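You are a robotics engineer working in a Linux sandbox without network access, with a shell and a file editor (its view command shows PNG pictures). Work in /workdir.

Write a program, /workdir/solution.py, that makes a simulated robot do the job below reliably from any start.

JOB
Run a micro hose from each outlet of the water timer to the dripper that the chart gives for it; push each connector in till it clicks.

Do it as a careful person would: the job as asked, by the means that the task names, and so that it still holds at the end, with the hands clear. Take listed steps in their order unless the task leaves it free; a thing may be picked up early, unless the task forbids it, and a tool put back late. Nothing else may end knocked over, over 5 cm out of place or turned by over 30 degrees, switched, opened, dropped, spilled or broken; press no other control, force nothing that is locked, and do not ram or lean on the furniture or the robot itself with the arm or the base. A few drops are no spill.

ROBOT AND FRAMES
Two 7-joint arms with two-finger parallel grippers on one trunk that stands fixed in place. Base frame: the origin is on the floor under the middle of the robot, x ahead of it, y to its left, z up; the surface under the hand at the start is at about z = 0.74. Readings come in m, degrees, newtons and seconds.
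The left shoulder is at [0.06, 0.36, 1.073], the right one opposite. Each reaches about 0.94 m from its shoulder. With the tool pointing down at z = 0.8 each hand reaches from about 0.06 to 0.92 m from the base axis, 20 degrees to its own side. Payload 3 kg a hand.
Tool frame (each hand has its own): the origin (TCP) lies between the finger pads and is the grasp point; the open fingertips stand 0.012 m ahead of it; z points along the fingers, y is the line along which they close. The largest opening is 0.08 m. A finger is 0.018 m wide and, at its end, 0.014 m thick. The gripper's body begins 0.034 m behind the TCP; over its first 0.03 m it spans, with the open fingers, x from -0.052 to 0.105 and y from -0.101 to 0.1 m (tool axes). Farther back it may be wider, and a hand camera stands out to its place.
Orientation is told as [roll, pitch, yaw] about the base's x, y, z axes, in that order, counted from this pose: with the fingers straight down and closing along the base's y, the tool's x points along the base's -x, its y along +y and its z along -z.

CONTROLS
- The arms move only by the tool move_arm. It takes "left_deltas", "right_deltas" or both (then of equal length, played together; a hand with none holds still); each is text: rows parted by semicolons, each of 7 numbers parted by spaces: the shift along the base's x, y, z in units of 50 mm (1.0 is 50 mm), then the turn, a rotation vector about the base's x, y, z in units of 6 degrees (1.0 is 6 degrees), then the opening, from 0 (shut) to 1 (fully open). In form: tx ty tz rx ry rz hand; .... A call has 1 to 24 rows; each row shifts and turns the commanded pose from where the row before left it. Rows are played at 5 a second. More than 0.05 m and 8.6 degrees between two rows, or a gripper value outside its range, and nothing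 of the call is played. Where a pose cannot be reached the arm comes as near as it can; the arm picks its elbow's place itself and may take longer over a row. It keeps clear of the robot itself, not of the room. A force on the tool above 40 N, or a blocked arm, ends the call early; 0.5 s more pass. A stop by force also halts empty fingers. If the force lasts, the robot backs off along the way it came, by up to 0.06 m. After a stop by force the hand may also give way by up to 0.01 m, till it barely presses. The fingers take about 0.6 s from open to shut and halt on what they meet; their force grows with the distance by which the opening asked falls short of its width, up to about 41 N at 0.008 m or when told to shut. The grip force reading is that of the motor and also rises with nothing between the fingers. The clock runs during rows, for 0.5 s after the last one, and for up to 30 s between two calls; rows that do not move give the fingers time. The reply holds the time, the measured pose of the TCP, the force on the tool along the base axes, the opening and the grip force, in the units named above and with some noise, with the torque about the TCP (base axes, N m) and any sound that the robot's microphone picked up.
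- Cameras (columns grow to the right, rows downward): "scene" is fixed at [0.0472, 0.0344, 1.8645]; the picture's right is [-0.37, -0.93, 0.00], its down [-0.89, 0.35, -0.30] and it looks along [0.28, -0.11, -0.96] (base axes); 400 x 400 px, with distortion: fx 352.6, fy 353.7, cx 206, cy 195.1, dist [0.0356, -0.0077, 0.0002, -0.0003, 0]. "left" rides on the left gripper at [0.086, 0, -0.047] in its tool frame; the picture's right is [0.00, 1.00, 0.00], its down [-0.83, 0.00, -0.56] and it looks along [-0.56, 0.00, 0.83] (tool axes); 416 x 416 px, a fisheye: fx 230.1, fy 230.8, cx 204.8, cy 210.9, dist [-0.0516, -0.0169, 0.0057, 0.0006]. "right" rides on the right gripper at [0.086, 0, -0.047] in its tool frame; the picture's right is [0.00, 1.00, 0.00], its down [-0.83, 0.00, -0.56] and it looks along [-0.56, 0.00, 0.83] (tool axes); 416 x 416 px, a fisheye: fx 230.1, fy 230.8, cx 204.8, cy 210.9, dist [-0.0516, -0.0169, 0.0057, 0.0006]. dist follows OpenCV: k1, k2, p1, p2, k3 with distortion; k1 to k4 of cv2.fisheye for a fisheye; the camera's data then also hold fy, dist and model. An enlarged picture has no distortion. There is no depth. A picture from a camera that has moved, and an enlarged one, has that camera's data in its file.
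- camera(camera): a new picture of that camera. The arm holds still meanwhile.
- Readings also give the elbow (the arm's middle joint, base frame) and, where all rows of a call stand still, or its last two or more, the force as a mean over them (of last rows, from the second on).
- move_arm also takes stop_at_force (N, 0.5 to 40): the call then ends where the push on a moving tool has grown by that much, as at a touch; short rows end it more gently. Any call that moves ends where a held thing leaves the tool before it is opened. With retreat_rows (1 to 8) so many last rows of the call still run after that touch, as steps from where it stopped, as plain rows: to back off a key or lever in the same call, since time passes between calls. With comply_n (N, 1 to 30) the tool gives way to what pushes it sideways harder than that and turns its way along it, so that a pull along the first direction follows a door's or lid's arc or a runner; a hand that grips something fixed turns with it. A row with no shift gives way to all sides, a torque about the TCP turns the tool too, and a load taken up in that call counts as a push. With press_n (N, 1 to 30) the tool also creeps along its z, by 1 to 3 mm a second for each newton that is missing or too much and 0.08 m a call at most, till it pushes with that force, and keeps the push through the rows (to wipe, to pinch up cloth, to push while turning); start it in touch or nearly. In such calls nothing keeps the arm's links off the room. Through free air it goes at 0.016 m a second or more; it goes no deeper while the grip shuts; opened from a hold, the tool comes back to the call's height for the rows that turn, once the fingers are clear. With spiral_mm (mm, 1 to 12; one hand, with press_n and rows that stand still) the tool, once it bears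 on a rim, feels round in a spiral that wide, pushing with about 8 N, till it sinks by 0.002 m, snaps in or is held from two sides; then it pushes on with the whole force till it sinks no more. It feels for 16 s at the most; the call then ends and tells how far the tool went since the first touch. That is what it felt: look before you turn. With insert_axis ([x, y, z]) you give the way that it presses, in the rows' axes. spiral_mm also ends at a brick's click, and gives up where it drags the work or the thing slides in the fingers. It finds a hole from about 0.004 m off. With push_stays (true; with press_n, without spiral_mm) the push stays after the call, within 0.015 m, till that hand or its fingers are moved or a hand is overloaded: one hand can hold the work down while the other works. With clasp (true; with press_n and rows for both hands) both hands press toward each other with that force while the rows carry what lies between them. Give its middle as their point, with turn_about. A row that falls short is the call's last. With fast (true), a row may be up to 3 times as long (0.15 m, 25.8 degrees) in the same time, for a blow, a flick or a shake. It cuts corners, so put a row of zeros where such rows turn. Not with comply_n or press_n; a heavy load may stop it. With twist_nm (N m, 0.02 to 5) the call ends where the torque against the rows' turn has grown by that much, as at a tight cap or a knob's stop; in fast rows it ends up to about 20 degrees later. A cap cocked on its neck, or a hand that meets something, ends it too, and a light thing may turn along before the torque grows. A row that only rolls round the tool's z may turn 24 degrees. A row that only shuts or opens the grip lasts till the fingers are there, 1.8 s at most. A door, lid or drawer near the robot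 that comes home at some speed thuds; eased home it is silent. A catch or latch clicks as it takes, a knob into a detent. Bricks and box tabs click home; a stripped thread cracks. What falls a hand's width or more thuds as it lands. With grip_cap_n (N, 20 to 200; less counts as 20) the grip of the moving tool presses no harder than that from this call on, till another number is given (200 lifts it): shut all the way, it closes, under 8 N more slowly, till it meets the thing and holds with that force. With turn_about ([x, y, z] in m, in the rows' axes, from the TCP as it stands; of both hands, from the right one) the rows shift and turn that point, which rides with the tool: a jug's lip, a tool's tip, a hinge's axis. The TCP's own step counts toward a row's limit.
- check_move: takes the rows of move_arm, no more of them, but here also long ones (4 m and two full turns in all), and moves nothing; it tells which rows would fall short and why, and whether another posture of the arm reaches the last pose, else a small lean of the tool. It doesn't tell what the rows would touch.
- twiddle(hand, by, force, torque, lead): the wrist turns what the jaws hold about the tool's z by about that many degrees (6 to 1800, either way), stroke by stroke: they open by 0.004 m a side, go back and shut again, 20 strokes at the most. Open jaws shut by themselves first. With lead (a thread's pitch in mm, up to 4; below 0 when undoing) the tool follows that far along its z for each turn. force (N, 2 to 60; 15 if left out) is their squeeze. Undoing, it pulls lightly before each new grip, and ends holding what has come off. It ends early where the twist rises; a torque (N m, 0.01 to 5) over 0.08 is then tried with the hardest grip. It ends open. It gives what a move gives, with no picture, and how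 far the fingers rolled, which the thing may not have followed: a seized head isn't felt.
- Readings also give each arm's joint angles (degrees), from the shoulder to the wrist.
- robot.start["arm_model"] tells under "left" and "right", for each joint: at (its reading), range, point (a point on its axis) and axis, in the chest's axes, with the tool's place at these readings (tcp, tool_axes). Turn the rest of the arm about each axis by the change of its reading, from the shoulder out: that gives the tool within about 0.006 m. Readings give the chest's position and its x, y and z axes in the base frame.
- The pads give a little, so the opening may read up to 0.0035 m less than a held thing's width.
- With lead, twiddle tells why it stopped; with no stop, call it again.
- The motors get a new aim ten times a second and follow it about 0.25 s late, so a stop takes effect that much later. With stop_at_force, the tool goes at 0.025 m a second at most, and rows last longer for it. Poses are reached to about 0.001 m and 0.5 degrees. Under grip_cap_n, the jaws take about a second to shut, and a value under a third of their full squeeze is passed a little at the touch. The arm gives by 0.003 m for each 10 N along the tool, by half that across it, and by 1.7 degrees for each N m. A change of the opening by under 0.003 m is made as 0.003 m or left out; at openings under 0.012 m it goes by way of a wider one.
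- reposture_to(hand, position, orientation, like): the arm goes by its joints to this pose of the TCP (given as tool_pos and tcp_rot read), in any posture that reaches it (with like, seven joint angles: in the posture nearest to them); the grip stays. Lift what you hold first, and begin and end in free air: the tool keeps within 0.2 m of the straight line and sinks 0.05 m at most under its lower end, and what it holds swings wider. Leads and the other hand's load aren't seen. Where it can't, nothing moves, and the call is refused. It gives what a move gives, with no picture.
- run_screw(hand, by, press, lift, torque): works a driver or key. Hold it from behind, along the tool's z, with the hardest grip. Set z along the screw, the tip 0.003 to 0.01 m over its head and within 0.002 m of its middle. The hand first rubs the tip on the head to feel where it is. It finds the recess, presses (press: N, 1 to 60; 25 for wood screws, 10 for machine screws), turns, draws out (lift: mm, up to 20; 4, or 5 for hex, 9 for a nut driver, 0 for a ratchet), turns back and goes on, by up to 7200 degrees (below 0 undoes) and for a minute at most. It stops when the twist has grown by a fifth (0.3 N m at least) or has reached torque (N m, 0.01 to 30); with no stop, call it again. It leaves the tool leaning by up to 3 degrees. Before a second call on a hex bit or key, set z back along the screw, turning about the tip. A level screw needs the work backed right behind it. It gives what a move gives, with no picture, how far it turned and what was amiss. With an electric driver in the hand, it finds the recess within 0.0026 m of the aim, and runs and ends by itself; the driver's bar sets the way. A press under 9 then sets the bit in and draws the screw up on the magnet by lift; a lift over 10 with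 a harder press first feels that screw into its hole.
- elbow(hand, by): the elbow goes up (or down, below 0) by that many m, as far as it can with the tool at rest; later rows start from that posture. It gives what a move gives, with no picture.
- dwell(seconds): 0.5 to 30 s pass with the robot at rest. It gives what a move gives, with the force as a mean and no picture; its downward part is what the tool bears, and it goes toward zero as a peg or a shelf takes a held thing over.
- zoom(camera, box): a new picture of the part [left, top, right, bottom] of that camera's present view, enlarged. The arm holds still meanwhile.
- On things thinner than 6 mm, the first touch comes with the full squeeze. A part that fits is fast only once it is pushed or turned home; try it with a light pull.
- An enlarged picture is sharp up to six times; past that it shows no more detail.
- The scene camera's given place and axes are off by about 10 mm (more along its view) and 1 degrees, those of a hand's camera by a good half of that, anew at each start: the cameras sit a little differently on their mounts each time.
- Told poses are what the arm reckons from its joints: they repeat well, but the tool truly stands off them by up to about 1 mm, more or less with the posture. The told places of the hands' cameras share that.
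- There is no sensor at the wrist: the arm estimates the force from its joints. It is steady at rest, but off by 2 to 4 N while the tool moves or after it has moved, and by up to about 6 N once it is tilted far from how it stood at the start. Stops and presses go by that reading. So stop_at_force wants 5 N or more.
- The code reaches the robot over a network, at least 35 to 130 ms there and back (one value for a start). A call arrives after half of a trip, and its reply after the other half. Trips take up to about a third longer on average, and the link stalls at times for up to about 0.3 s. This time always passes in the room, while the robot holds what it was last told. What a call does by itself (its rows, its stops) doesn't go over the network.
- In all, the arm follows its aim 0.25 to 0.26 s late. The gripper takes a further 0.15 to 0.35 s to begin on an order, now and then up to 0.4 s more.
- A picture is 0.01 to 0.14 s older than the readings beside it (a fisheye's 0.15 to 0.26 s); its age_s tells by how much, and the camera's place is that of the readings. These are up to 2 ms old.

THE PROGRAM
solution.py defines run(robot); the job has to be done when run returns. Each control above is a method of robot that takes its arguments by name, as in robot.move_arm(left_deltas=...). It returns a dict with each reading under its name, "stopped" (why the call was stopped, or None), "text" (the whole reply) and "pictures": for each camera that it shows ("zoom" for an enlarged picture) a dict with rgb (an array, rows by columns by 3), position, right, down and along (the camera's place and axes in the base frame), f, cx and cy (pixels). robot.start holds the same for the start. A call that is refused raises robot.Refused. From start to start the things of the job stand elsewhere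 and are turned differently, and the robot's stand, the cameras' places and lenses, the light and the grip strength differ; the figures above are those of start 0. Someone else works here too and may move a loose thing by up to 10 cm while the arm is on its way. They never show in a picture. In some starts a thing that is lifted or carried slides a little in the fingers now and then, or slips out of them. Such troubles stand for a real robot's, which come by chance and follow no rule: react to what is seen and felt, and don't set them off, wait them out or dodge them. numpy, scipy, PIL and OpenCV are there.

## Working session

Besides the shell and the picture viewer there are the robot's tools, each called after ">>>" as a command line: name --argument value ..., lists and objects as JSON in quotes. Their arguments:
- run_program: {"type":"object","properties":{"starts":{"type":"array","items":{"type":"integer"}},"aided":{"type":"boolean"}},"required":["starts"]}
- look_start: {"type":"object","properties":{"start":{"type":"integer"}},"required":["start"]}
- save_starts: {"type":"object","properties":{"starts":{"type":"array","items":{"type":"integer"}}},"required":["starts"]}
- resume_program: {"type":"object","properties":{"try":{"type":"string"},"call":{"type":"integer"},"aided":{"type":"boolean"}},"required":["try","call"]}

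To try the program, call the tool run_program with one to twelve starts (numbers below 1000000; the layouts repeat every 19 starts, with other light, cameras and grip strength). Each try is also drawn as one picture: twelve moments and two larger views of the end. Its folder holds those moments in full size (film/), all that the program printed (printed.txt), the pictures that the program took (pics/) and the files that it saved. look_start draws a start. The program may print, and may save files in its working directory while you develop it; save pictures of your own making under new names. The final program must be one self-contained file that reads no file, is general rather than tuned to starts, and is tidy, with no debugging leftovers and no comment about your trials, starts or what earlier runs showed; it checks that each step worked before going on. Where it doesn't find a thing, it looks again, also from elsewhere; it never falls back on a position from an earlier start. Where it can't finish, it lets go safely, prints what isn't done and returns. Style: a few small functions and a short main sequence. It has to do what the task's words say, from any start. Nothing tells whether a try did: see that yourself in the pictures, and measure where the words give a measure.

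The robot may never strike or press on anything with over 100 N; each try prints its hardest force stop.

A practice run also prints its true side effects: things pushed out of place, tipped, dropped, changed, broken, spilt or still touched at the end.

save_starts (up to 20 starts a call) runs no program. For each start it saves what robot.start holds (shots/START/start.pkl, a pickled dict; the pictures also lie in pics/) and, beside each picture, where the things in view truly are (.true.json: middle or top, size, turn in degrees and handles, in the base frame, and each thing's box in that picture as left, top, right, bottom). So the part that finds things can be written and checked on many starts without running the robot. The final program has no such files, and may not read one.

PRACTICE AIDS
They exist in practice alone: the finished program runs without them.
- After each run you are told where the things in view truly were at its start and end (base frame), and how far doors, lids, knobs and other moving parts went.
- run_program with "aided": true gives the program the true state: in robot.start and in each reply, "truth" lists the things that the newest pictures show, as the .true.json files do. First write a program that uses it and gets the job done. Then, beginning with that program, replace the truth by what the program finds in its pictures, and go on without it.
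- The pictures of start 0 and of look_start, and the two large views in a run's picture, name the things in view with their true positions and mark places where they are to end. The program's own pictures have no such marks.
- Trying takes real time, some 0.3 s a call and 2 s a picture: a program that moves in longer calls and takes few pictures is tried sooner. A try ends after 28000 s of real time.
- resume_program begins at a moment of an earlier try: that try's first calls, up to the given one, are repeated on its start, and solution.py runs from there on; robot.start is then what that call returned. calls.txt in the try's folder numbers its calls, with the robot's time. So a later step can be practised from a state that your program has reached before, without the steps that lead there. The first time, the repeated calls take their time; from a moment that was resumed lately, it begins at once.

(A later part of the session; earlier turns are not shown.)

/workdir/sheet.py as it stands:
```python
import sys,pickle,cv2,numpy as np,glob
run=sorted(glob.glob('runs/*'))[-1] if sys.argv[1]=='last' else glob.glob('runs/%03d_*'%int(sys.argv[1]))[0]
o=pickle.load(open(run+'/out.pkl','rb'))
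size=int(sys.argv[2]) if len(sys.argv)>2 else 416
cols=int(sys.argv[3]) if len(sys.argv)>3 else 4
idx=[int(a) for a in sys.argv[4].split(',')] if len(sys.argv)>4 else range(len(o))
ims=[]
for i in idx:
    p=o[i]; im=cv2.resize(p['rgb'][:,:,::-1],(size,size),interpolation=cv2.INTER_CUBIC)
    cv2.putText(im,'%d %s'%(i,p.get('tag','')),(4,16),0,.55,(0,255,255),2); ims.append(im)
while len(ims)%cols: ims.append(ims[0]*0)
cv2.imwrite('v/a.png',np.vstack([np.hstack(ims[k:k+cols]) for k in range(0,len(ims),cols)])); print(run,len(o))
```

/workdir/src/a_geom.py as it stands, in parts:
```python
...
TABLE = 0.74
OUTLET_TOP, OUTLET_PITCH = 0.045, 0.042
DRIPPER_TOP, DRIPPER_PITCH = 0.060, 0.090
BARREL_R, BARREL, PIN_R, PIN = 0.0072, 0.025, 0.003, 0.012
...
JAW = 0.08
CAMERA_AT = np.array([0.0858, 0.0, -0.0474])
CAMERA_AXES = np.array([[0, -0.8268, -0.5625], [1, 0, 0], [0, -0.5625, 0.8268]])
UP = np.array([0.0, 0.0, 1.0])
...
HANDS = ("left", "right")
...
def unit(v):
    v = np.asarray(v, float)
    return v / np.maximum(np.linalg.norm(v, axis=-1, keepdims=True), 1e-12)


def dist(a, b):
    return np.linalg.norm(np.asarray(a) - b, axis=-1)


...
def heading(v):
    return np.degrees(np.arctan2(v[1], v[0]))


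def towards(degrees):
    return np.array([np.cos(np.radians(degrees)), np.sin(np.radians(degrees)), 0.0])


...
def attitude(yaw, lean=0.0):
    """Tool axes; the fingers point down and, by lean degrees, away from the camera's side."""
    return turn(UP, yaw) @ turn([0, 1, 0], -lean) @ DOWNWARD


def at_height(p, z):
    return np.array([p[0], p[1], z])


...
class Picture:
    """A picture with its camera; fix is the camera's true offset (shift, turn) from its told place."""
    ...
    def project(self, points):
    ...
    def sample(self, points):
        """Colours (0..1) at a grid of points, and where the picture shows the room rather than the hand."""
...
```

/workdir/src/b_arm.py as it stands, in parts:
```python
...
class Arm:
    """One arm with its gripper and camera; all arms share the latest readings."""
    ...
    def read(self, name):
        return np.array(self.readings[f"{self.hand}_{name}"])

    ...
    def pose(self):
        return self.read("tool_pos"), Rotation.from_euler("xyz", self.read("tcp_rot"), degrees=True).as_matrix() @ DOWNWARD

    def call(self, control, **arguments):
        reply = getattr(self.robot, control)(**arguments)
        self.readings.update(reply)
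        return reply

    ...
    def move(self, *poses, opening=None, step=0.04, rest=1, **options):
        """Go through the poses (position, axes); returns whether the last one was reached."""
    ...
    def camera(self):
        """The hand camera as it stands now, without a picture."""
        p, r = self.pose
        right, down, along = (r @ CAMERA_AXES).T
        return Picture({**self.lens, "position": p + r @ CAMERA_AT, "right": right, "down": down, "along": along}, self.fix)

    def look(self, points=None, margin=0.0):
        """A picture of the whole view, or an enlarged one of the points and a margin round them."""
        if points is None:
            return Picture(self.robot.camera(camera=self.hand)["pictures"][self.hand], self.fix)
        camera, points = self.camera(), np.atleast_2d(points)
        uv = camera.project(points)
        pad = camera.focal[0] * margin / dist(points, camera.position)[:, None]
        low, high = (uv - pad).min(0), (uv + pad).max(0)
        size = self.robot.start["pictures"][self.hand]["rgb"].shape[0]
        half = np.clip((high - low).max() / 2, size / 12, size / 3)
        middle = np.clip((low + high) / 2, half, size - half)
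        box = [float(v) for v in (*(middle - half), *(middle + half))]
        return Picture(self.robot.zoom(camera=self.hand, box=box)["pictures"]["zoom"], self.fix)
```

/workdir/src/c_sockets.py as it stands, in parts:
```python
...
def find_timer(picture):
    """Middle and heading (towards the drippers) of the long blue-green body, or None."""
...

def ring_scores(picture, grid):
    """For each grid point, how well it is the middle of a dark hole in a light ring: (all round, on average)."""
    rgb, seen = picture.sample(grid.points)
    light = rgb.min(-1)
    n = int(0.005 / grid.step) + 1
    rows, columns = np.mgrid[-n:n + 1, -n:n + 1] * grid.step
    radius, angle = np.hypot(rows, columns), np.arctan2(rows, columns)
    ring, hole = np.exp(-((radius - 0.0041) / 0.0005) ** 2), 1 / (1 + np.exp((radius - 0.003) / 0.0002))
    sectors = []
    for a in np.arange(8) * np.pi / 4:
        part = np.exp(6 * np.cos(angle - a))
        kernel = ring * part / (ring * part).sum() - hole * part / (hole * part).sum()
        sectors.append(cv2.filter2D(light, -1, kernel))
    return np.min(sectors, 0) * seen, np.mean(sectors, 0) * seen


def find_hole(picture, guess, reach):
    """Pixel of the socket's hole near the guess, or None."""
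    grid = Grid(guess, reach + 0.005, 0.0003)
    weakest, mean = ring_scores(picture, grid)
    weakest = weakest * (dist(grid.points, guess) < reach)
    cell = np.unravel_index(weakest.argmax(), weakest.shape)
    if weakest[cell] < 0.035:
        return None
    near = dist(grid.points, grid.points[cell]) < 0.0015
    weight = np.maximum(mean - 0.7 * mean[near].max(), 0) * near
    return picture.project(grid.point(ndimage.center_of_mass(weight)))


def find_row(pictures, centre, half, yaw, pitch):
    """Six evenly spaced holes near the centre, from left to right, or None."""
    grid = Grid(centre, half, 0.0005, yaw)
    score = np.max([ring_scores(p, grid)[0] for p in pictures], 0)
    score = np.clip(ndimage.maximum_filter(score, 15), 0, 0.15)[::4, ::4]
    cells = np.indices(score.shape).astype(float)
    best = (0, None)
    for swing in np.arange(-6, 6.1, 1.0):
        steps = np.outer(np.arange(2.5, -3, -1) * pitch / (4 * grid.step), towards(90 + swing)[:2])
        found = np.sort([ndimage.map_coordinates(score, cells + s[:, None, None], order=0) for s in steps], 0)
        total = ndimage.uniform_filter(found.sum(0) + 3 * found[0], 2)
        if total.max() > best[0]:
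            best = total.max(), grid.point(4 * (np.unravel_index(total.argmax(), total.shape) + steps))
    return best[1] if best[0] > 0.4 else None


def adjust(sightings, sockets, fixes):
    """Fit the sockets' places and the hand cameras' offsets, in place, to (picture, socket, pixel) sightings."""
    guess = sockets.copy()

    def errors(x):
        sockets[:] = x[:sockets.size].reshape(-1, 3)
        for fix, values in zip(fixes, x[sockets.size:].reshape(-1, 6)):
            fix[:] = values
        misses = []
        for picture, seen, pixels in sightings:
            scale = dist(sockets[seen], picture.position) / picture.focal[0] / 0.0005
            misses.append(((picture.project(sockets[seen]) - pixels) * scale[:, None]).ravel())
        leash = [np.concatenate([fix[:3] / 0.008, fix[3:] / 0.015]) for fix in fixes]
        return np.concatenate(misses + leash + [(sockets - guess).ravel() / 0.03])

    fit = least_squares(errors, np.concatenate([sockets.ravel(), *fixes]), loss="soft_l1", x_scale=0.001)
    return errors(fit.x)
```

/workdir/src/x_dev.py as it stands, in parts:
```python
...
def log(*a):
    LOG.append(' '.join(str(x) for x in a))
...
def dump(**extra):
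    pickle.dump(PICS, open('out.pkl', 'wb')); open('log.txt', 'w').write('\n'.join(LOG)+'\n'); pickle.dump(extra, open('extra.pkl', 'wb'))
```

```bash
cd /workdir; cat $(ls -d runs/* | tail -1)/log.txt; python3 sheet.py last 330 6
```

```text
    move l 2.9 [0.4193, 0.4498, 1.0805] [0.0, 0.0, 0.1] F [-0.2, -2.2, -0.4] w 0.08 q [2, -33, -14, 148, -9, 64, -7] 
    move r 4.8 [0.5004, -0.0797, 1.08] [-0.1, 0.0, 0.0] F [-0.5, -0.8, 0.7] w 0.08 q [13, -5, 19, 123, 2, 62, 31] 
[ 0.453 -0.108  0.773] 0.0
    move r 6.4 [0.5455, -0.1488, 1.0198] [0.0, 0.0, 0.0] F [-0.1, 0.8, 1.4] w 0.08 q [9, 0, 14, 126, 0, 54, 24] 
[[ 0.4465 -0.0491  0.785 ]
 [ 0.4443 -0.0911  0.785 ]
 [ 0.4421 -0.133   0.785 ]
 [ 0.4399 -0.175   0.785 ]
 [ 0.4377 -0.2169  0.785 ]
 [ 0.4355 -0.2589  0.785 ]] [[ 0.538  0.073  0.8  ]
 [ 0.538 -0.017  0.8  ]
 [ 0.538 -0.107  0.8  ]
 [ 0.538 -0.197  0.8  ]
 [ 0.538 -0.287  0.8  ]
 [ 0.538 -0.377  0.8  ]]
seen [0, 1, 2, 6, 7, 8]
seen [2, 3, 4, 5, 9, 10, 11]
    move r 9.3 [0.4914, -0.1508, 0.9703] [0.1, 0.1, 55.1] F [1.9, 0.6, 2.5] w 0.08 q [11, -4, 15, 139, 1, 45, -30] 
seen [0, 1, 2, 3, 4, 5, 7, 8, 9, 10, 11]
    move r 13.1 [0.4911, -0.1559, 0.9703] [-0.1, -0.1, -55.1] F [-0.7, 0.1, 1.8] w 0.08 q [7, -4, 18, 139, 2, 44, 79] 
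seen [0, 1, 2, 3, 4, 5, 6, 7, 8, 9, 10, 11]
    move r 15.7 [0.4459, -0.153, 0.9262] [0.2, -25.0, 0.0] F [-0.1, 0.9, 2.1] w 0.08 q [-1, -8, 25, 159, -47, 9, 70] 
seen [0, 1, 2, 3, 4, 5, 6, 7, 8, 9, 10, 11]
    move r 18.1 [0.5642, -0.1536, 0.912] [-0.2, 25.0, -0.1] F [0.2, 1.7, 1.3] w 0.08 q [8, 25, 13, 108, 3, 72, 19] 
seen [0, 1, 2, 3, 4, 5, 6, 7, 8, 9, 10, 11]
rms 3.1509302000466697 17.65020309741371 [-0.  0. -0.  0.  0.  0.] [ 0.0044  0.002   0.0038 -0.004  -0.0028 -0.0074]
    move r 21.5 [0.4198, -0.45, 1.0794] [0.2, 0.1, 0.0] F [-0.6, 0.3, -0.2] w 0.08 q [-9, -32, -5, 148, -3, 64, -12] 
    move l 25.6 [0.4915, -0.1503, 0.9697] [-0.2, 0.1, 55.1] F [-0.1, 1.3, 0.2] w 0.08 q [30, 28, 23, 97, -13, 57, 113] 
seen [0, 1, 2, 3, 4, 5, 9, 10, 11]
    move l 29.4 [0.4916, -0.1542, 0.97] [-0.1, -0.1, -54.9] F [-1.7, 0.7, -0.7] w 0.08 q [17, 33, 40, 95, -24, 60, 9] 
seen [0, 1, 2, 3, 4, 6, 7, 8, 9]
    move l 32.0 [0.4463, -0.1516, 0.9255] [-0.2, -25.1, 0.2] F [-0.7, 1.6, 1.1] w 0.08 q [38, 23, 19, 114, -48, 38, 92] 
seen [0, 1, 2, 3, 4, 5, 7, 9]
    move l 34.3 [0.5645, -0.1517, 0.9113] [-0.2, 25.1, -0.1] F [-1.0, 0.6, 0.2] w 0.08 q [25, 60, 31, 53, -9, 89, 48] 
seen [0, 1, 2, 3, 4, 5, 6, 7, 8, 9, 11]
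rms 3.8352406403718606 21.12369231075681 [ 0.      0.0009 -0.0065 -0.0011 -0.0062  0.0094] [ 0.0046  0.0015  0.0038 -0.0043 -0.0042 -0.0061]
[[ 0.4489 -0.0453  0.7723]
 [ 0.4371 -0.0863  0.7792]
 [ 0.4479 -0.1331  0.7718]
 [ 0.4371 -0.1743  0.774 ]
 [ 0.4429 -0.2122  0.7725]
 [ 0.4409 -0.2521  0.7712]
 [ 0.5414  0.075   0.8008]
 [ 0.5414 -0.0154  0.8002]
 [ 0.5412 -0.1056  0.8001]
 [ 0.5409 -0.1957  0.8009]
 [ 0.5409 -0.2856  0.8   ]
 [ 0.5407 -0.3753  0.8002]]
[[-0.0118 -0.041   0.0068]
 [ 0.0108 -0.0468 -0.0074]
 [-0.0108 -0.0412  0.0022]
 [ 0.0057 -0.0378 -0.0015]
 [-0.0019 -0.0399 -0.0014]
 [ 0.1005  0.327   0.0296]
 [-0.     -0.0904 -0.0005]
 [-0.0002 -0.0902 -0.0002]
 [-0.0004 -0.0901  0.0008]
 [-0.     -0.09   -0.0008]
 [-0.0001 -0.0897  0.0002]]
runs/007_start3 11
```

View /workdir/v/a.png

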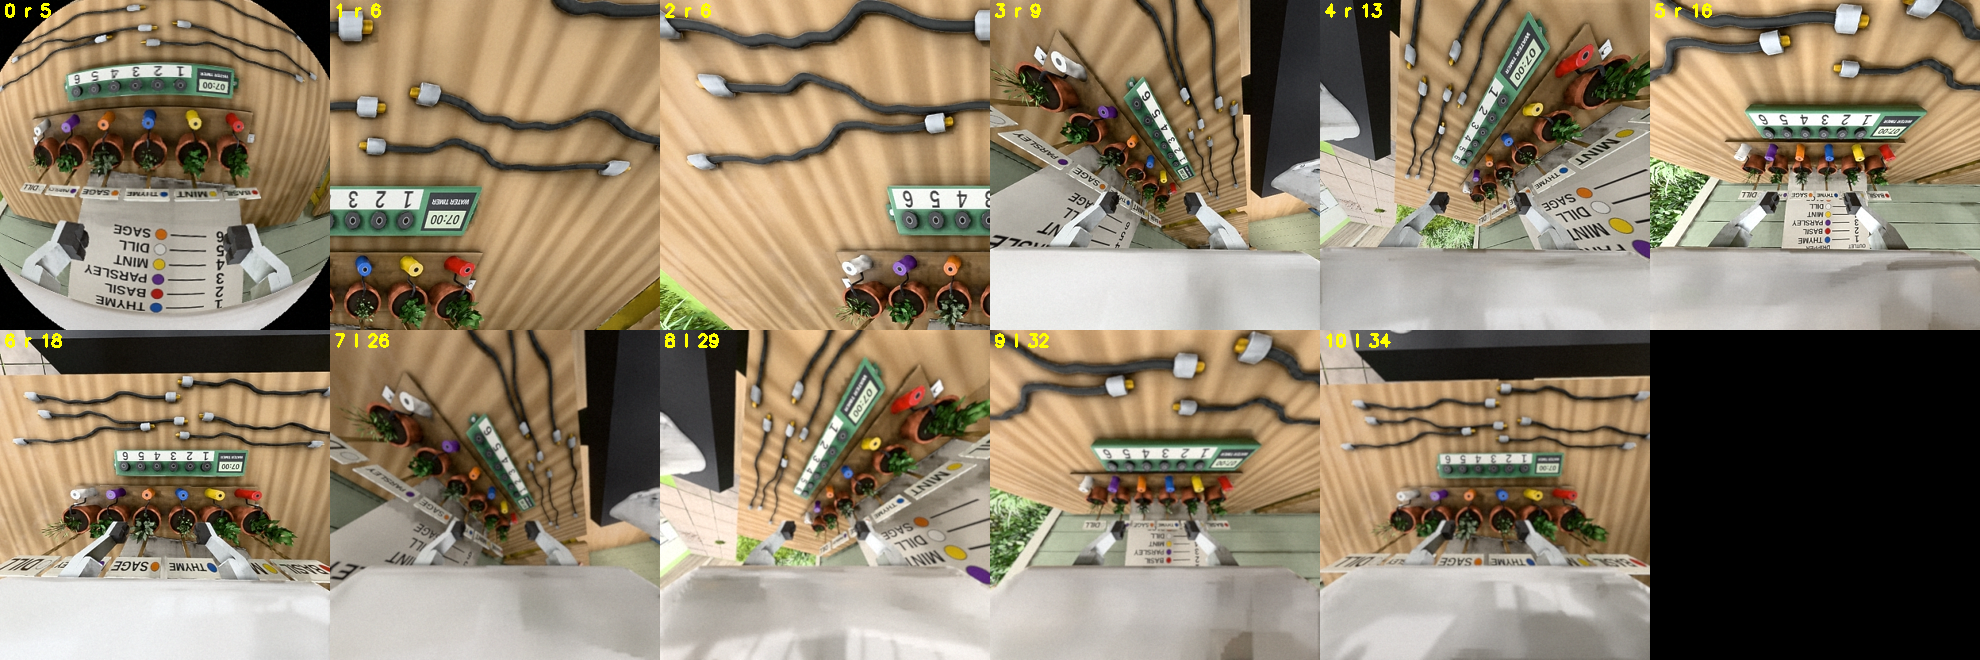

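```bash
cd /workdir; python3 - <<'EOF'
import re
s=open('src/c_sockets.py').read()
s=s.replace('''def ring_scores(picture, grid):
    """For each grid point, how well it is the middle of a dark hole in a light ring: (all round, on average)."""''','''def ring_scores(picture, grid, dark_top):
    """For each grid point, how well it is the middle of a dark hole in a light ring: (all round, on average)."""''')
s=s.replace("n = int(0.005 / grid.step) + 1","n = int(0.007 / grid.step)")
s=s.replace('''    ring, hole = np.exp(-((radius - 0.0041) / 0.0005) ** 2), 1 / (1 + np.exp((radius - 0.003) / 0.0002))
''','''    ring, outside = (np.exp(-((radius - r) / 0.0005) ** 2) for r in (0.0041, 0.0062))
    hole = 1 / (1 + np.exp((radius - 0.003) / 0.0002))
''')
s=s.replace('''        kernel = ring * part / (ring * part).sum() - hole * part / (hole * part).sum()
        sectors.append(cv2.filter2D(light, -1, kernel))
''','''        on, within, beyond = (cv2.filter2D(light, -1, k * part / (k * part).sum()) for k in (ring, hole, outside))
        sectors.append(on - (np.maximum(within, beyond) if dark_top else within))
''')
s=s.replace("def find_hole(picture, guess, reach):","def find_hole(picture, guess, reach, dark_top):").replace("reach + 0.005, 0.0003","reach + 0.007, 0.0003").replace("ring_scores(picture, grid)\n    weakest = w","ring_scores(picture, grid, dark_top)\n    weakest = w")
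s=s.replace("def find_row(pictures, centre, half, yaw, pitch):","def find_row(pictures, centre, half, yaw, pitch, dark_top):").replace("ring_scores(p, grid)[0]","ring_scores(p, grid, dark_top)[0]")
open('src/c_sockets.py','w').write(s)
EOF
cat > e1.py <<'EOF'
def survey(robot):
    readings=dict(robot.start); arms=[Arm(robot,h,readings) for h in HANDS]; L,R=arms
    park=lambda a:a.move(([0.42,a.side*0.45,1.08],attitude(0)))
    park(L); R.move(([0.5,-0.08,1.08],attitude(0)))
    c,yaw=find_timer(R.look()); log(c,yaw)
    n,u=towards(yaw),towards(yaw+90)
    c=c-0.044*u+0.014*n
    R.move((at_height(c+0.02*n,1.03),attitude(yaw,-10)))
    pics=[R.look([at_height(c+0.04*n+s*0.18*u,0.79)],0.11) for s in(1,0,-1)]
    o=find_row(pics,at_height(c,TABLE+OUTLET_TOP),(0.04,0.17),yaw,OUTLET_PITCH,True)
    d=find_row(pics,at_height(c+0.075*n,TABLE+DRIPPER_TOP),(0.06,0.32),yaw,DRIPPER_PITCH,False)
    S=np.vstack([o,d]); sight=[]
    def see(p,reach):
        px=[find_hole(p,s,reach,k<6) for k,s in enumerate(S)]; i=[k for k in range(12) if px[k] is not None]
        log('seen',i); sight.append((p,i,np.array([px[k] for k in i])))
    for p in pics: see(p,0.008)
    m=S.mean(0)
    for a in(R,L):
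        if a is L: park(R)
        for dy,lean,rng in[(55,0,0.27),(-55,0,0.27),(0,25,0.2),(0,-10,0.25)]:
            r=attitude(yaw+dy,lean); view=r@CAMERA_AXES@unit([0,-0.2,1])
            a.move((m-view*rng-r@CAMERA_AT,r))
            see(a.look([m],0.1),0.016)
        e=adjust(sight,S,[L.fix,R.fix]); log('rms',np.sqrt(np.mean(e**2))*0.5,np.abs(e).max()*0.5,L.fix,R.fix)
    log(S); log(np.diff(S,axis=0))
    return L,R,S
def run(robot):
  try: survey(robot)
  finally: dump()
EOF
cat src/a_geom.py src/b_arm.py src/c_sockets.py src/x_dev.py e1.py > solution.py
```

```text
(no output)
```

>>> run_program --starts '[3]'

```text
start 3: the program ran to its end; ended at 38 s after 24 calls; force stops 0; side effects: none; picture: runs/008_start3/film.png
truly, at the start (base frame, m): micro hose middle [0.268, 0.085, 0.744]; hose connector middle [0.28, 0.271, 0.747], turned 176.0 degrees; hose connector middle [0.257, -0.101, 0.747], turned 176.0 degrees; micro hose middle [0.288, -0.318, 0.744]; hose connector middle [0.289, -0.131, 0.747], turned 179.0 degrees; hose connector middle [0.287, -0.505, 0.747], turned 179.0 degrees; micro hose middle [0.356, 0.144, 0.744]; hose connector middle [0.377, 0.329, 0.747], turned 173.0 degrees; hose connector middle [0.334, -0.042, 0.747], turned 173.0 degrees; micro hose middle [0.335, -0.294, 0.744]; hose connector middle [0.344, -0.108, 0.747], turned 177.0 degrees; hose connector middle [0.327, -0.481, 0.747], turned 177.0 degrees; micro hose middle [0.39, 0.083, 0.744]; hose connector middle [0.402, 0.27, 0.747], turned 176.0 degrees; hose connector middle [0.379, -0.103, 0.747], turned 176.0 degrees; micro hose middle [0.376, -0.385, 0.744]
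truly, at the end (base frame, m): micro hose middle [0.268, 0.085, 0.744]; hose connector middle [0.28, 0.271, 0.747], turned 176.0 degrees; hose connector middle [0.257, -0.101, 0.747], turned 176.0 degrees; micro hose middle [0.288, -0.318, 0.744]; hose connector middle [0.289, -0.131, 0.747], turned 179.0 degrees; hose connector middle [0.287, -0.505, 0.747], turned 179.0 degrees; micro hose middle [0.356, 0.144, 0.744]; hose connector middle [0.377, 0.329, 0.747], turned 173.0 degrees; hose connector middle [0.334, -0.042, 0.747], turned 173.0 degrees; micro hose middle [0.335, -0.294, 0.744]; hose connector middle [0.344, -0.108, 0.747], turned 177.0 degrees; hose connector middle [0.327, -0.481, 0.747], turned 177.0 degrees; micro hose middle [0.39, 0.083, 0.744]; hose connector middle [0.402, 0.27, 0.747], turned 176.0 degrees; hose connector middle [0.379, -0.103, 0.747], turned 176.0 degrees; micro hose middle [0.376, -0.385, 0.744]
```

```bash
cd /workdir; grep -v move $(ls -d runs/* | tail -1)/log.txt; python3 sheet.py last 300 6
```

```text
[ 0.453 -0.108  0.773] 0.0
seen [0, 6, 7]
seen [0, 1, 2, 3, 4, 5, 8, 9]
seen [5, 10, 11]
seen [0, 1, 2, 3, 4, 7, 8, 9]
seen [1, 2, 3, 4, 5, 7, 8, 9, 10]
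seen [0, 1, 2, 3, 4, 5, 7, 8, 9, 10]
seen [0, 1, 2, 3, 4, 5, 8, 9, 10]
rms 1.9707029470391242 15.825838114807208 [-0.  0. -0. -0.  0. -0.] [ 0.0048 -0.0005  0.004  -0.0067 -0.0079 -0.0007]
seen [0, 1, 2, 3, 4, 5, 7, 8, 9]
seen [0, 1, 2, 3, 4, 5, 8, 9, 10]
seen [0, 1, 2, 3, 4, 5, 7, 8, 9, 10]
seen [0, 1, 2, 3, 4, 5, 8, 9, 10]
rms 2.047134148138462 21.770318448323923 [-0.0002 -0.0025 -0.0049 -0.0026 -0.003   0.005 ] [ 0.0053 -0.0014  0.0043 -0.0084 -0.0073 -0.0051]
[[ 0.4685 -0.0449  0.7828]
 [ 0.4685 -0.0869  0.7826]
 [ 0.4684 -0.1291  0.7825]
 [ 0.4684 -0.1712  0.7825]
 [ 0.4683 -0.2133  0.7825]
 [ 0.4682 -0.2554  0.7825]
 [ 0.5397  0.0736  0.8012]
 [ 0.5399 -0.0162  0.8002]
 [ 0.5407 -0.1051  0.7986]
 [ 0.5406 -0.1954  0.7985]
 [ 0.5408 -0.2857  0.7983]
 [ 0.5397 -0.3755  0.7996]]
[[ 0.     -0.042  -0.0002]
 [-0.0001 -0.0421 -0.0001]
 [-0.0001 -0.0421 -0.    ]
 [-0.0001 -0.0421 -0.    ]
 [-0.0001 -0.0421  0.    ]
 [ 0.0715  0.3289  0.0187]
 [ 0.0002 -0.0898 -0.001 ]
 [ 0.0008 -0.0889 -0.0015]
 [-0.0001 -0.0904 -0.0001]
 [ 0.0002 -0.0903 -0.0002]
 [-0.0011 -0.0898  0.0012]]
runs/008_start3 12
```

```bash
cd /workdir; python3 - <<'EOF'
s=open('src/c_sockets.py').read()
s=s.replace('''    weakest, mean = ring_scores(picture, grid, dark_top)
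''','''    if not picture.sample(grid.points[::8, ::8])[1].all():
        return None
    weakest, mean = ring_scores(picture, grid, dark_top)
''').replace('loss="soft_l1"','loss="cauchy"')
open('src/c_sockets.py','w').write(s)
EOF
cat > t2.py <<'EOF'
for f in('a_geom','b_arm','c_sockets'): exec(open(f'src/{f}.py').read())
import pickle,time
np.set_printoptions(precision=4,suppress=True,linewidth=200)
o=pickle.load(open('runs/008_start3/out.pkl','rb'))
fix={h:np.zeros(6) for h in HANDS}
P=[Picture(d,fix[d['hand']]) for d in o[1:]]
S=np.array([[0.4655,-0.0484-0.042*i,0.785] for i in range(6)]+[[0.538,0.073-0.09*i,0.80] for i in range(6)])
for reach in(0.014,0.004):
    sight=[]
    for p in P:
        px=[find_hole(p,s,reach,k<6) for k,s in enumerate(S)]; i=[k for k in range(12) if px[k] is not None]
        if i: sight.append((p,i,np.array([px[k] for k in i])))
    t=time.time(); e=adjust(sight,S,[fix['left'],fix['right']]); print(time.time()-t,fix)
    for p,i,px in sight: print(i,np.round(np.linalg.norm(p.project(S[i])-px,axis=1)*dist(S[i],p.position)/p.focal[0]*1000,1))
print(S)
EOF
python3 t2.py
```

```text
0.3168065547943115 {'left': array([-0.0003, -0.0023, -0.0053, -0.0031, -0.0025,  0.0016]), 'right': array([ 0.0056, -0.0012,  0.0038, -0.0086, -0.0084, -0.0076])}
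[0, 6, 7] [0.2 0.  0. ]
[1, 2, 3, 4, 8, 9] [0.  0.  0.1 0.1 0.1 0.1]
[5, 10, 11] [0.1 0.  0. ]
[0, 1, 2, 3, 4, 8, 9] [0.3 0.2 0.3 0.4 0.5 0.5 0.7]
[1, 2, 3, 4, 5, 8, 9] [0.1 0.2 0.3 0.4 0.3 0.1 0.3]
[1, 2, 3, 4, 8, 9] [0.2 0.1 0.1 0.1 0.3 0.2]
[1, 2, 3, 4, 8, 9] [0.3 0.2 0.2 0.2 0.2 0. ]
[0, 1, 2, 3, 4, 8, 9] [0.1 0.1 0.1 0.1 0.2 0.1 0.2]
[1, 2, 3, 4, 5, 8, 9] [1.5 1.1 0.8 0.5 0.2 1.2 0.5]
[1, 2, 3, 4, 8, 9] [0.1 0.1 0.1 0.1 0.1 0.1]
[1, 2, 3, 4, 8, 9] [0.2 0.3 0.5 0.8 0.2 0.6]
0.17085504531860352 {'left': array([-0.0002, -0.0022, -0.0052, -0.0024, -0.0034,  0.0025]), 'right': array([ 0.0054, -0.0013,  0.0039, -0.0089, -0.0079, -0.0074])}
[0, 6, 7] [0.3 0.  0. ]
[0, 1, 2, 3, 4, 5, 8, 9] [0.1 0.  0.  0.1 0.1 0.1 0.1 0.2]
[5, 10, 11] [0.2 0.  0. ]
[0, 1, 2, 3, 4, 8, 9] [0.1 0.1 0.3 0.4 0.5 0.4 0.6]
[1, 2, 3, 4, 5, 8, 9] [0.1 0.2 0.3 0.4 0.5 0.2 0.4]
[0, 1, 2, 3, 4, 7, 8, 9, 10] [0.3 0.2 0.1 0.1 0.1 0.3 0.2 0.2 0.2]
[0, 1, 2, 3, 4, 5, 8, 9] [0.3 0.3 0.2 0.2 0.2 0.3 0.2 0.1]
[0, 1, 2, 3, 4, 8, 9] [0.  0.  0.1 0.1 0.1 0.  0.1]
[1, 2, 3, 4, 5, 8, 9] [1.6 1.2 0.9 0.6 0.4 1.3 0.6]
[0, 1, 2, 3, 4, 5, 7, 8, 9, 10] [0.3 0.1 0.  0.1 0.1 0.1 0.4 0.2 0.1 0.2]
[0, 1, 2, 3, 4, 5, 8, 9] [0.2 0.2 0.3 0.4 0.7 1.  0.1 0.5]
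[[ 0.4685 -0.0448  0.7826]
 [ 0.4685 -0.087   0.7825]
 [ 0.4685 -0.1291  0.7826]
 [ 0.4685 -0.1713  0.7826]
 [ 0.4685 -0.2135  0.7826]
 [ 0.4686 -0.2558  0.7826]
 [ 0.5395  0.0737  0.8012]
 [ 0.5403 -0.015   0.7994]
 [ 0.5408 -0.105   0.7988]
 [ 0.5407 -0.1955  0.7989]
 [ 0.5409 -0.2861  0.7988]
 [ 0.5403 -0.3758  0.8001]]
```

```bash
cd /workdir; cat > e2h.py <<'EOF'
S=np.array([[0.4685,-0.0448-0.0422*i,0.7826] for i in range(6)]+[[0.5407,0.075-0.0902*i,0.799] for i in range(6)])
def setup(robot):
    readings=dict(robot.start); L,R=[Arm(robot,h,readings) for h in HANDS]
    L.fix[:]=[-0.0002,-0.0022,-0.0052,-0.0024,-0.0034,0.0025]; R.fix[:]=[0.0054,-0.0013,0.0039,-0.0089,-0.0079,-0.0074]
    for a in(L,R): a.opening=JAW if a.read('grip_width')>0.05 else 0.03 if a.read('grip_width')>0.016 else 0
    return L,R
def pick(a,c,d,th=45):
    d=unit(d); front=np.array(c)+d*0.0065
    r=attitude(heading(-d),-th); tcp=at_height(front-d*0.017,0.7565)
    a.move((at_height(tcp,0.92),attitude(heading(-d))),(tcp+0.05*UP,r),opening=0.03)
    a.move((tcp,r),step=0.012)
    a.move(opening=0,rest=0)
    tip=r.T@(at_height(front+d*PIN,0.7472)-tcp)
    a.move((tcp+0.13*UP,r),(tcp+0.15*UP,attitude(heading(-d))))
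    return tip
def plug(a,tip,s,yaw=0,lean=45,off=(0,0,0),n=25):
    r=attitude(yaw,lean); p=s-r@tip+off
    a.move((at_height(p-0.05*towards(yaw),0.92),attitude(yaw)),(p+0.04*UP,r))
    a.look([s,s+0.06*UP],0.01)
    a.move((p+0.003*UP,r),step=0.012)
    a.look([s+0.012*UP],0.02)
    rep=a.call('move_arm',**{a.hand+'_deltas':'0 0 0 0 0 0 0;'*2+'0 0 0 0 0 0 0'},press_n=n,spiral_mm=4,insert_axis=[0,0,-1])
    a.aim=a.pose; log('sunk',(p-a.pose[0])*1000, [k for k in rep if not k.startswith(('left','right','chest'))])
    a.look([s+0.012*UP],0.02)
    a.move(opening=0.024,rest=0)
    a.look([s+0.012*UP],0.02)
    p=a.aim[0]
    a.move((p-0.04*r[:,2],r),step=0.012)
    a.move((p-0.12*r[:,2]+0.06*UP,r))
EOF
cat > e2.py <<'EOF'
def run(robot):
  try:
    L,R=setup(robot)
    R.move(([0.45,-0.42,1.0],attitude(0)),([0.45,-0.45,0.98],attitude(90,38)))
    tip=pick(L,[0.257,-0.101,0.747],[-0.07,-1,0])
    plug(L,tip,S[8])
    L.move(([0.42,0.0,1.05],attitude(0)))
    L.look(); R.look([S[8]+0.05*UP],0.2)
  finally: dump()
EOF
cat > mk.sh <<'EOF'
cat src/a_geom.py src/b_arm.py src/c_sockets.py src/x_dev.py "$@" > solution.py
EOF
sh mk.sh e2h.py e2.py
```

```text
(no output)
```

>>> run_program --starts '[3]'

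```text
start 3: the program ran to its end; ended at 32 s after 18 calls; force stops 0; side effects: none; picture: runs/009_start3/film.png
truly, at the start (base frame, m): micro hose middle [0.268, 0.085, 0.744]; hose connector middle [0.28, 0.271, 0.747], turned 176.0 degrees; hose connector middle [0.257, -0.101, 0.747], turned 176.0 degrees; micro hose middle [0.288, -0.318, 0.744]; hose connector middle [0.289, -0.131, 0.747], turned 179.0 degrees; hose connector middle [0.287, -0.505, 0.747], turned 179.0 degrees; micro hose middle [0.356, 0.144, 0.744]; hose connector middle [0.377, 0.329, 0.747], turned 173.0 degrees; hose connector middle [0.334, -0.042, 0.747], turned 173.0 degrees; micro hose middle [0.335, -0.294, 0.744]; hose connector middle [0.344, -0.108, 0.747], turned 177.0 degrees; hose connector middle [0.327, -0.481, 0.747], turned 177.0 degrees; micro hose middle [0.39, 0.083, 0.744]; hose connector middle [0.402, 0.27, 0.747], turned 176.0 degrees; hose connector middle [0.379, -0.103, 0.747], turned 176.0 degrees; micro hose middle [0.376, -0.385, 0.744]
truly, at the end (base frame, m): micro hose middle [0.48, 0.007, 0.832]; hose connector middle [0.357, 0.094, 0.75], turned 54.0 degrees; hose connector middle [0.54, -0.105, 0.808], turned -179.0 degrees; micro hose middle [0.288, -0.318, 0.744]; hose connector middle [0.289, -0.131, 0.747], turned 179.0 degrees; hose connector middle [0.287, -0.505, 0.747], turned 179.0 degrees; micro hose middle [0.36, 0.143, 0.744]; hose connector middle [0.377, 0.328, 0.748], turned 175.0 degrees; hose connector middle [0.334, -0.042, 0.748], turned -8.0 degrees; micro hose middle [0.335, -0.294, 0.744]; hose connector middle [0.344, -0.108, 0.747], turned 177.0 degrees; hose connector middle [0.327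, -0.481, 0.747], turned 177.0 degrees; micro hose middle [0.39, 0.083, 0.744]; hose connector middle [0.402, 0.27, 0.747], turned 176.0 degrees; hose connector middle [0.379, -0.103, 0.747], turned 176.0 degrees; micro hose middle [0.376, -0.385, 0.744]
```

```bash
cd /workdir; cat $(ls -d runs/* | tail -1)/log.txt; python3 sheet.py last 416 3
```

```text
    move r 4.2 [0.45, -0.4501, 0.9809] [-0.2, -38.0, 90.2] F [0.1, -0.2, 0.4] w 0.08 q [26, -13, -52, 144, 27, 64, -130] 
    move l 10.1 [0.2579, -0.0906, 0.806] [0.3, 45.1, 86.3] F [-0.1, -0.8, 0.4] w 0.0304 q [127, 38, -58, 144, 133, 51, 46] 
    move l 11.9 [0.2576, -0.0905, 0.7566] [0.4, 45.0, 86.3] F [0.2, -0.2, 2.4] w 0.0304 q [122, 46, -52, 141, 140, 56, 44] 
    move l 13.0 [0.2576, -0.0905, 0.7566] [0.4, 45.0, 86.3] F [0.2, -0.3, 2.4] w 0.0136 q [122, 46, -52, 141, 140, 56, 44] 
    move l 15.8 [0.2581, -0.0905, 0.9067] [-0.3, 0.1, 85.9] F [0.1, 0.7, -0.5] w 0.0136 q [147, 36, -80, 135, 50, 50, 118] 
    move l 19.9 [0.5308, -0.1067, 0.8676] [0.0, -45.1, 0.0] F [-2.9, 0.4, -0.5] w 0.0136 q [108, 60, -58, 118, 38, 7, 39] 
    move l 21.6 [0.5313, -0.1054, 0.83] [0.0, -45.0, 0.1] F [-3.0, -1.0, -0.3] w 0.0136 q [105, 64, -54, 116, 39, 4, 40] 
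    move l 25.3 [0.5306, -0.1052, 0.8176] [0.1, -46.6, 0.4] F [-1.2, -0.6, 2.1] w 0.0136 q [106, 66, -54, 115, 40, 3, 42] ['the left tool went since the first touch: [-0.0006, 0.0, -0.0084]', 'heard: snap', 'stopped in row 3 (left hand): it sank and bears again, or is held from two sides; the commanded pose is now the measured one']
sunk [ 0.8 -0.2 10.4] ['stopped', 'text', 'time_s', 'the left tool went since the first touch', 'heard', 'stopped in row 3 (left hand)', 'pictures']
    move l 26.3 [0.5306, -0.1052, 0.8175] [0.1, -46.6, 0.4] F [-1.6, -0.6, 2.3] w 0.0236 q [106, 67, -54, 115, 40, 3, 42] 
    move l 27.9 [0.5028, -0.1049, 0.8458] [0.1, -45.0, 0.2] F [-1.3, 0.7, -0.7] w 0.0236 q [112, 62, -57, 120, 39, 5, 42] 
    move l 29.5 [0.4457, -0.1054, 0.9619] [0.0, -44.9, 0.0] F [-3.0, 0.4, -2.1] w 0.0236 q [132, 55, -76, 130, 34, 17, 42] 
    move l 31.4 [0.4201, 0.0004, 1.0492] [-0.1, -0.1, -0.2] F [0.1, -0.8, -0.1] w 0.0236 q [144, 24, -104, 127, 27, 62, 25] 
runs/009_start3 6
```

View /workdir/v/a.png

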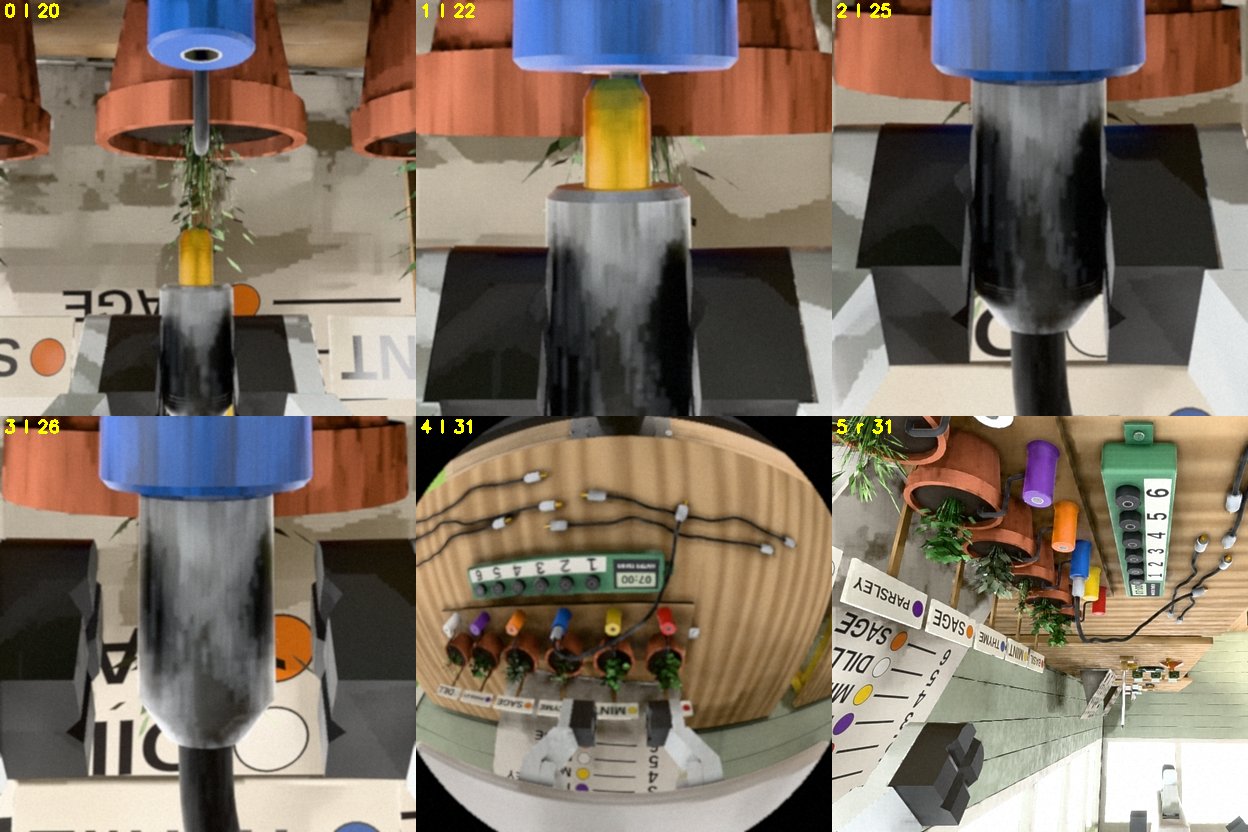

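```bash
cd /workdir; cat > e2.py <<'EOF'
def run(robot):
  try:
    L,R=setup(robot)
    L.call('reposture_to',hand='left',position=[0.42,0.1,1.0],orientation=[0,0,0],like=[20,-15,10,140,0,50,30]); L.aim=L.pose
    L.move(([0.40,0.094,0.87],attitude(0)))
    L.look([0.357,0.094,0.75],0.04)
    tip=pick(L,[0.357,0.094,0.747],[-1,0.1,0])
    R.look([S[8]+0.05*UP],0.2)
    plug(L,tip,S[0])
    L.move(([0.42,0.0,1.05],attitude(0)))
    L.look(); R.look([S[8]+0.05*UP],0.2)
  finally: dump()
EOF
sh mk.sh e2h.py e2.py
```

```text
(no output)
```

>>> resume_program --try "009_start3" --call 18

```text
start 3: the program crashed; ended at 32 s after 0 calls; force stops 0; side effects: none; picture: runs/010_start3/film.png
truly, at the start (base frame, m): micro hose middle [0.268, 0.085, 0.744]; hose connector middle [0.28, 0.271, 0.747], turned 176.0 degrees; hose connector middle [0.257, -0.101, 0.747], turned 176.0 degrees; micro hose middle [0.288, -0.318, 0.744]; hose connector middle [0.289, -0.131, 0.747], turned 179.0 degrees; hose connector middle [0.287, -0.505, 0.747], turned 179.0 degrees; micro hose middle [0.356, 0.144, 0.744]; hose connector middle [0.377, 0.329, 0.747], turned 173.0 degrees; hose connector middle [0.334, -0.042, 0.747], turned 173.0 degrees; micro hose middle [0.335, -0.294, 0.744]; hose connector middle [0.344, -0.108, 0.747], turned 177.0 degrees; hose connector middle [0.327, -0.481, 0.747], turned 177.0 degrees; micro hose middle [0.39, 0.083, 0.744]; hose connector middle [0.402, 0.27, 0.747], turned 176.0 degrees; hose connector middle [0.379, -0.103, 0.747], turned 176.0 degrees; micro hose middle [0.376, -0.385, 0.744]
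truly, at the end (base frame, m): micro hose middle [0.48, 0.007, 0.832]; hose connector middle [0.357, 0.094, 0.75], turned 54.0 degrees; hose connector middle [0.54, -0.105, 0.808], turned -179.0 degrees; micro hose middle [0.288, -0.318, 0.744]; hose connector middle [0.289, -0.131, 0.747], turned 179.0 degrees; hose connector middle [0.287, -0.505, 0.747], turned 179.0 degrees; micro hose middle [0.36, 0.143, 0.744]; hose connector middle [0.377, 0.328, 0.748], turned 175.0 degrees; hose connector middle [0.334, -0.042, 0.748], turned -8.0 degrees; micro hose middle [0.335, -0.294, 0.744]; hose connector middle [0.344, -0.108, 0.747], turned 177.0 degrees; hose connector middle [0.327, -0.481, 0.747], turned 177.0 degrees; micro hose middle [0.39, 0.083, 0.744]; hose connector middle [0.402, 0.27, 0.747], turned 176.0 degrees; hose connector middle [0.379, -0.103, 0.747], turned 176.0 degrees; micro hose middle [0.376, -0.385, 0.744]
Traceback (most recent call last):
  File "solution.py", line 352, in run
    L,R=setup(robot)
        ~~~~~^^^^^^^
  File "solution.py", line 323, in setup
    readings=dict(robot.start); L,R=[Arm(robot,h,readings) for h in HANDS]
                                     ~~~^^^^^^^^^^^^^^^^^^
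  File "solution.py", line 147, in __init__
    self.lens = {k: v for k, v in robot.start["pictures"][hand].items() if k != "rgb"}
                                  ~~~~~~~~~~~~~~~~~~~~~~~^^^^^^
KeyError: 'left'
```

```bash
cd /workdir; cat $(ls -d runs/* | tail -1)/log.txt | cut -c1-330; python3 sheet.py last 416 4
```

```text
Traceback (most recent call last):
  File "/workdir/sheet.py", line 12, in <module>
    cv2.imwrite('v/a.png',np.vstack([np.hstack(ims[k:k+cols]) for k in range(0,len(ims),cols)])); print(run,len(o))
                          ~~~~~~~~~^^^^^^^^^^^^^^^^^^^^^^^^^^^^^^^^^^^^^^^^^^^^^^^^^^^^^^^^^^^^
ValueError: need at least one array to concatenate
```

View /workdir/v/a.png

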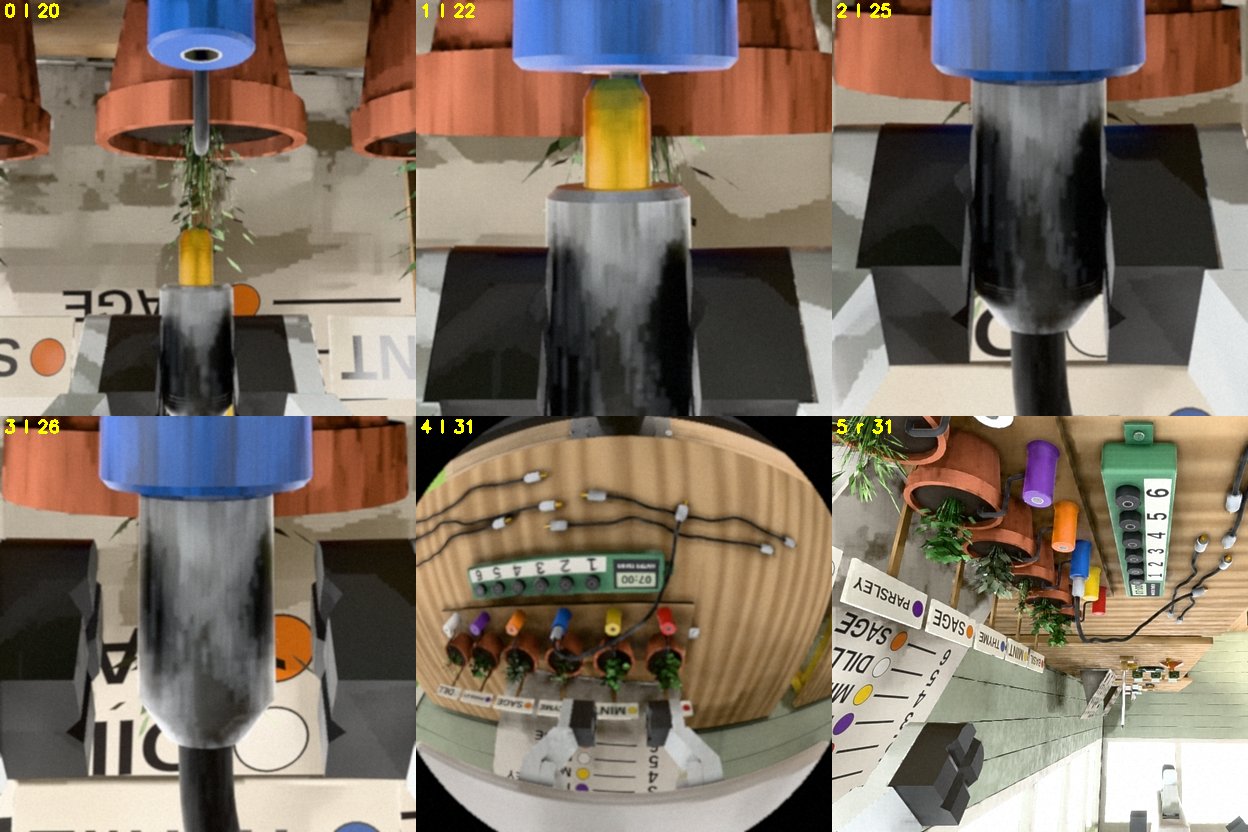

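```bash
cd /workdir; python3 - <<'EOF'
s=open('src/b_arm.py').read()
s=s.replace('''{k: v for k, v in robot.start["pictures"][hand].items() if k != "rgb"}''','''robot.camera(camera=hand)["pictures"][hand]''').replace('''self.robot.start["pictures"][self.hand]["rgb"].shape[0]''','camera.rgb.shape[0]')
open('src/b_arm.py','w').write(s)
s=open('e2h.py').read()
s=s.replace("readings=dict(robot.start);","readings=dict(robot.dwell(seconds=0.5));")
open('e2h.py','w').write(s)
EOF
sh mk.sh e2h.py e2.py
```

```text
(no output)
```

>>> resume_program --try "009_start3" --call 18

```text
start 3: the program ran to its end; ended at 74 s after 24 calls; force stops 0; side effects: none; picture: runs/011_start3/film.png
truly, at the start (base frame, m): micro hose middle [0.268, 0.085, 0.744]; hose connector middle [0.28, 0.271, 0.747], turned 176.0 degrees; hose connector middle [0.257, -0.101, 0.747], turned 176.0 degrees; micro hose middle [0.288, -0.318, 0.744]; hose connector middle [0.289, -0.131, 0.747], turned 179.0 degrees; hose connector middle [0.287, -0.505, 0.747], turned 179.0 degrees; micro hose middle [0.356, 0.144, 0.744]; hose connector middle [0.377, 0.329, 0.747], turned 173.0 degrees; hose connector middle [0.334, -0.042, 0.747], turned 173.0 degrees; micro hose middle [0.335, -0.294, 0.744]; hose connector middle [0.344, -0.108, 0.747], turned 177.0 degrees; hose connector middle [0.327, -0.481, 0.747], turned 177.0 degrees; micro hose middle [0.39, 0.083, 0.744]; hose connector middle [0.402, 0.27, 0.747], turned 176.0 degrees; hose connector middle [0.379, -0.103, 0.747], turned 176.0 degrees; micro hose middle [0.376, -0.385, 0.744]
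truly, at the end (base frame, m): micro hose middle [0.422, -0.056, 0.834]; hose connector middle [0.267, -0.034, 0.75], turned 115.0 degrees; hose connector middle [0.54, -0.105, 0.808], turned -179.0 degrees; micro hose middle [0.288, -0.318, 0.744]; hose connector middle [0.289, -0.131, 0.747], turned 179.0 degrees; hose connector middle [0.287, -0.505, 0.747], turned 179.0 degrees; micro hose middle [0.348, 0.15, 0.744]; hose connector middle [0.374, 0.332, 0.748], turned -10.0 degrees; hose connector middle [0.299, -0.024, 0.748], turned 154.0 degrees; micro hose middle [0.335, -0.294, 0.744]; hose connector middle [0.344, -0.108, 0.747], turned 177.0 degrees; hose connector middle [0.327, -0.481, 0.747], turned 177.0 degrees; micro hose middle [0.39, 0.083, 0.744]; hose connector middle [0.402, 0.27, 0.747], turned 176.0 degrees; hose connector middle [0.379, -0.103, 0.747], turned 176.0 degrees; micro hose middle [0.376, -0.385, 0.744]
```

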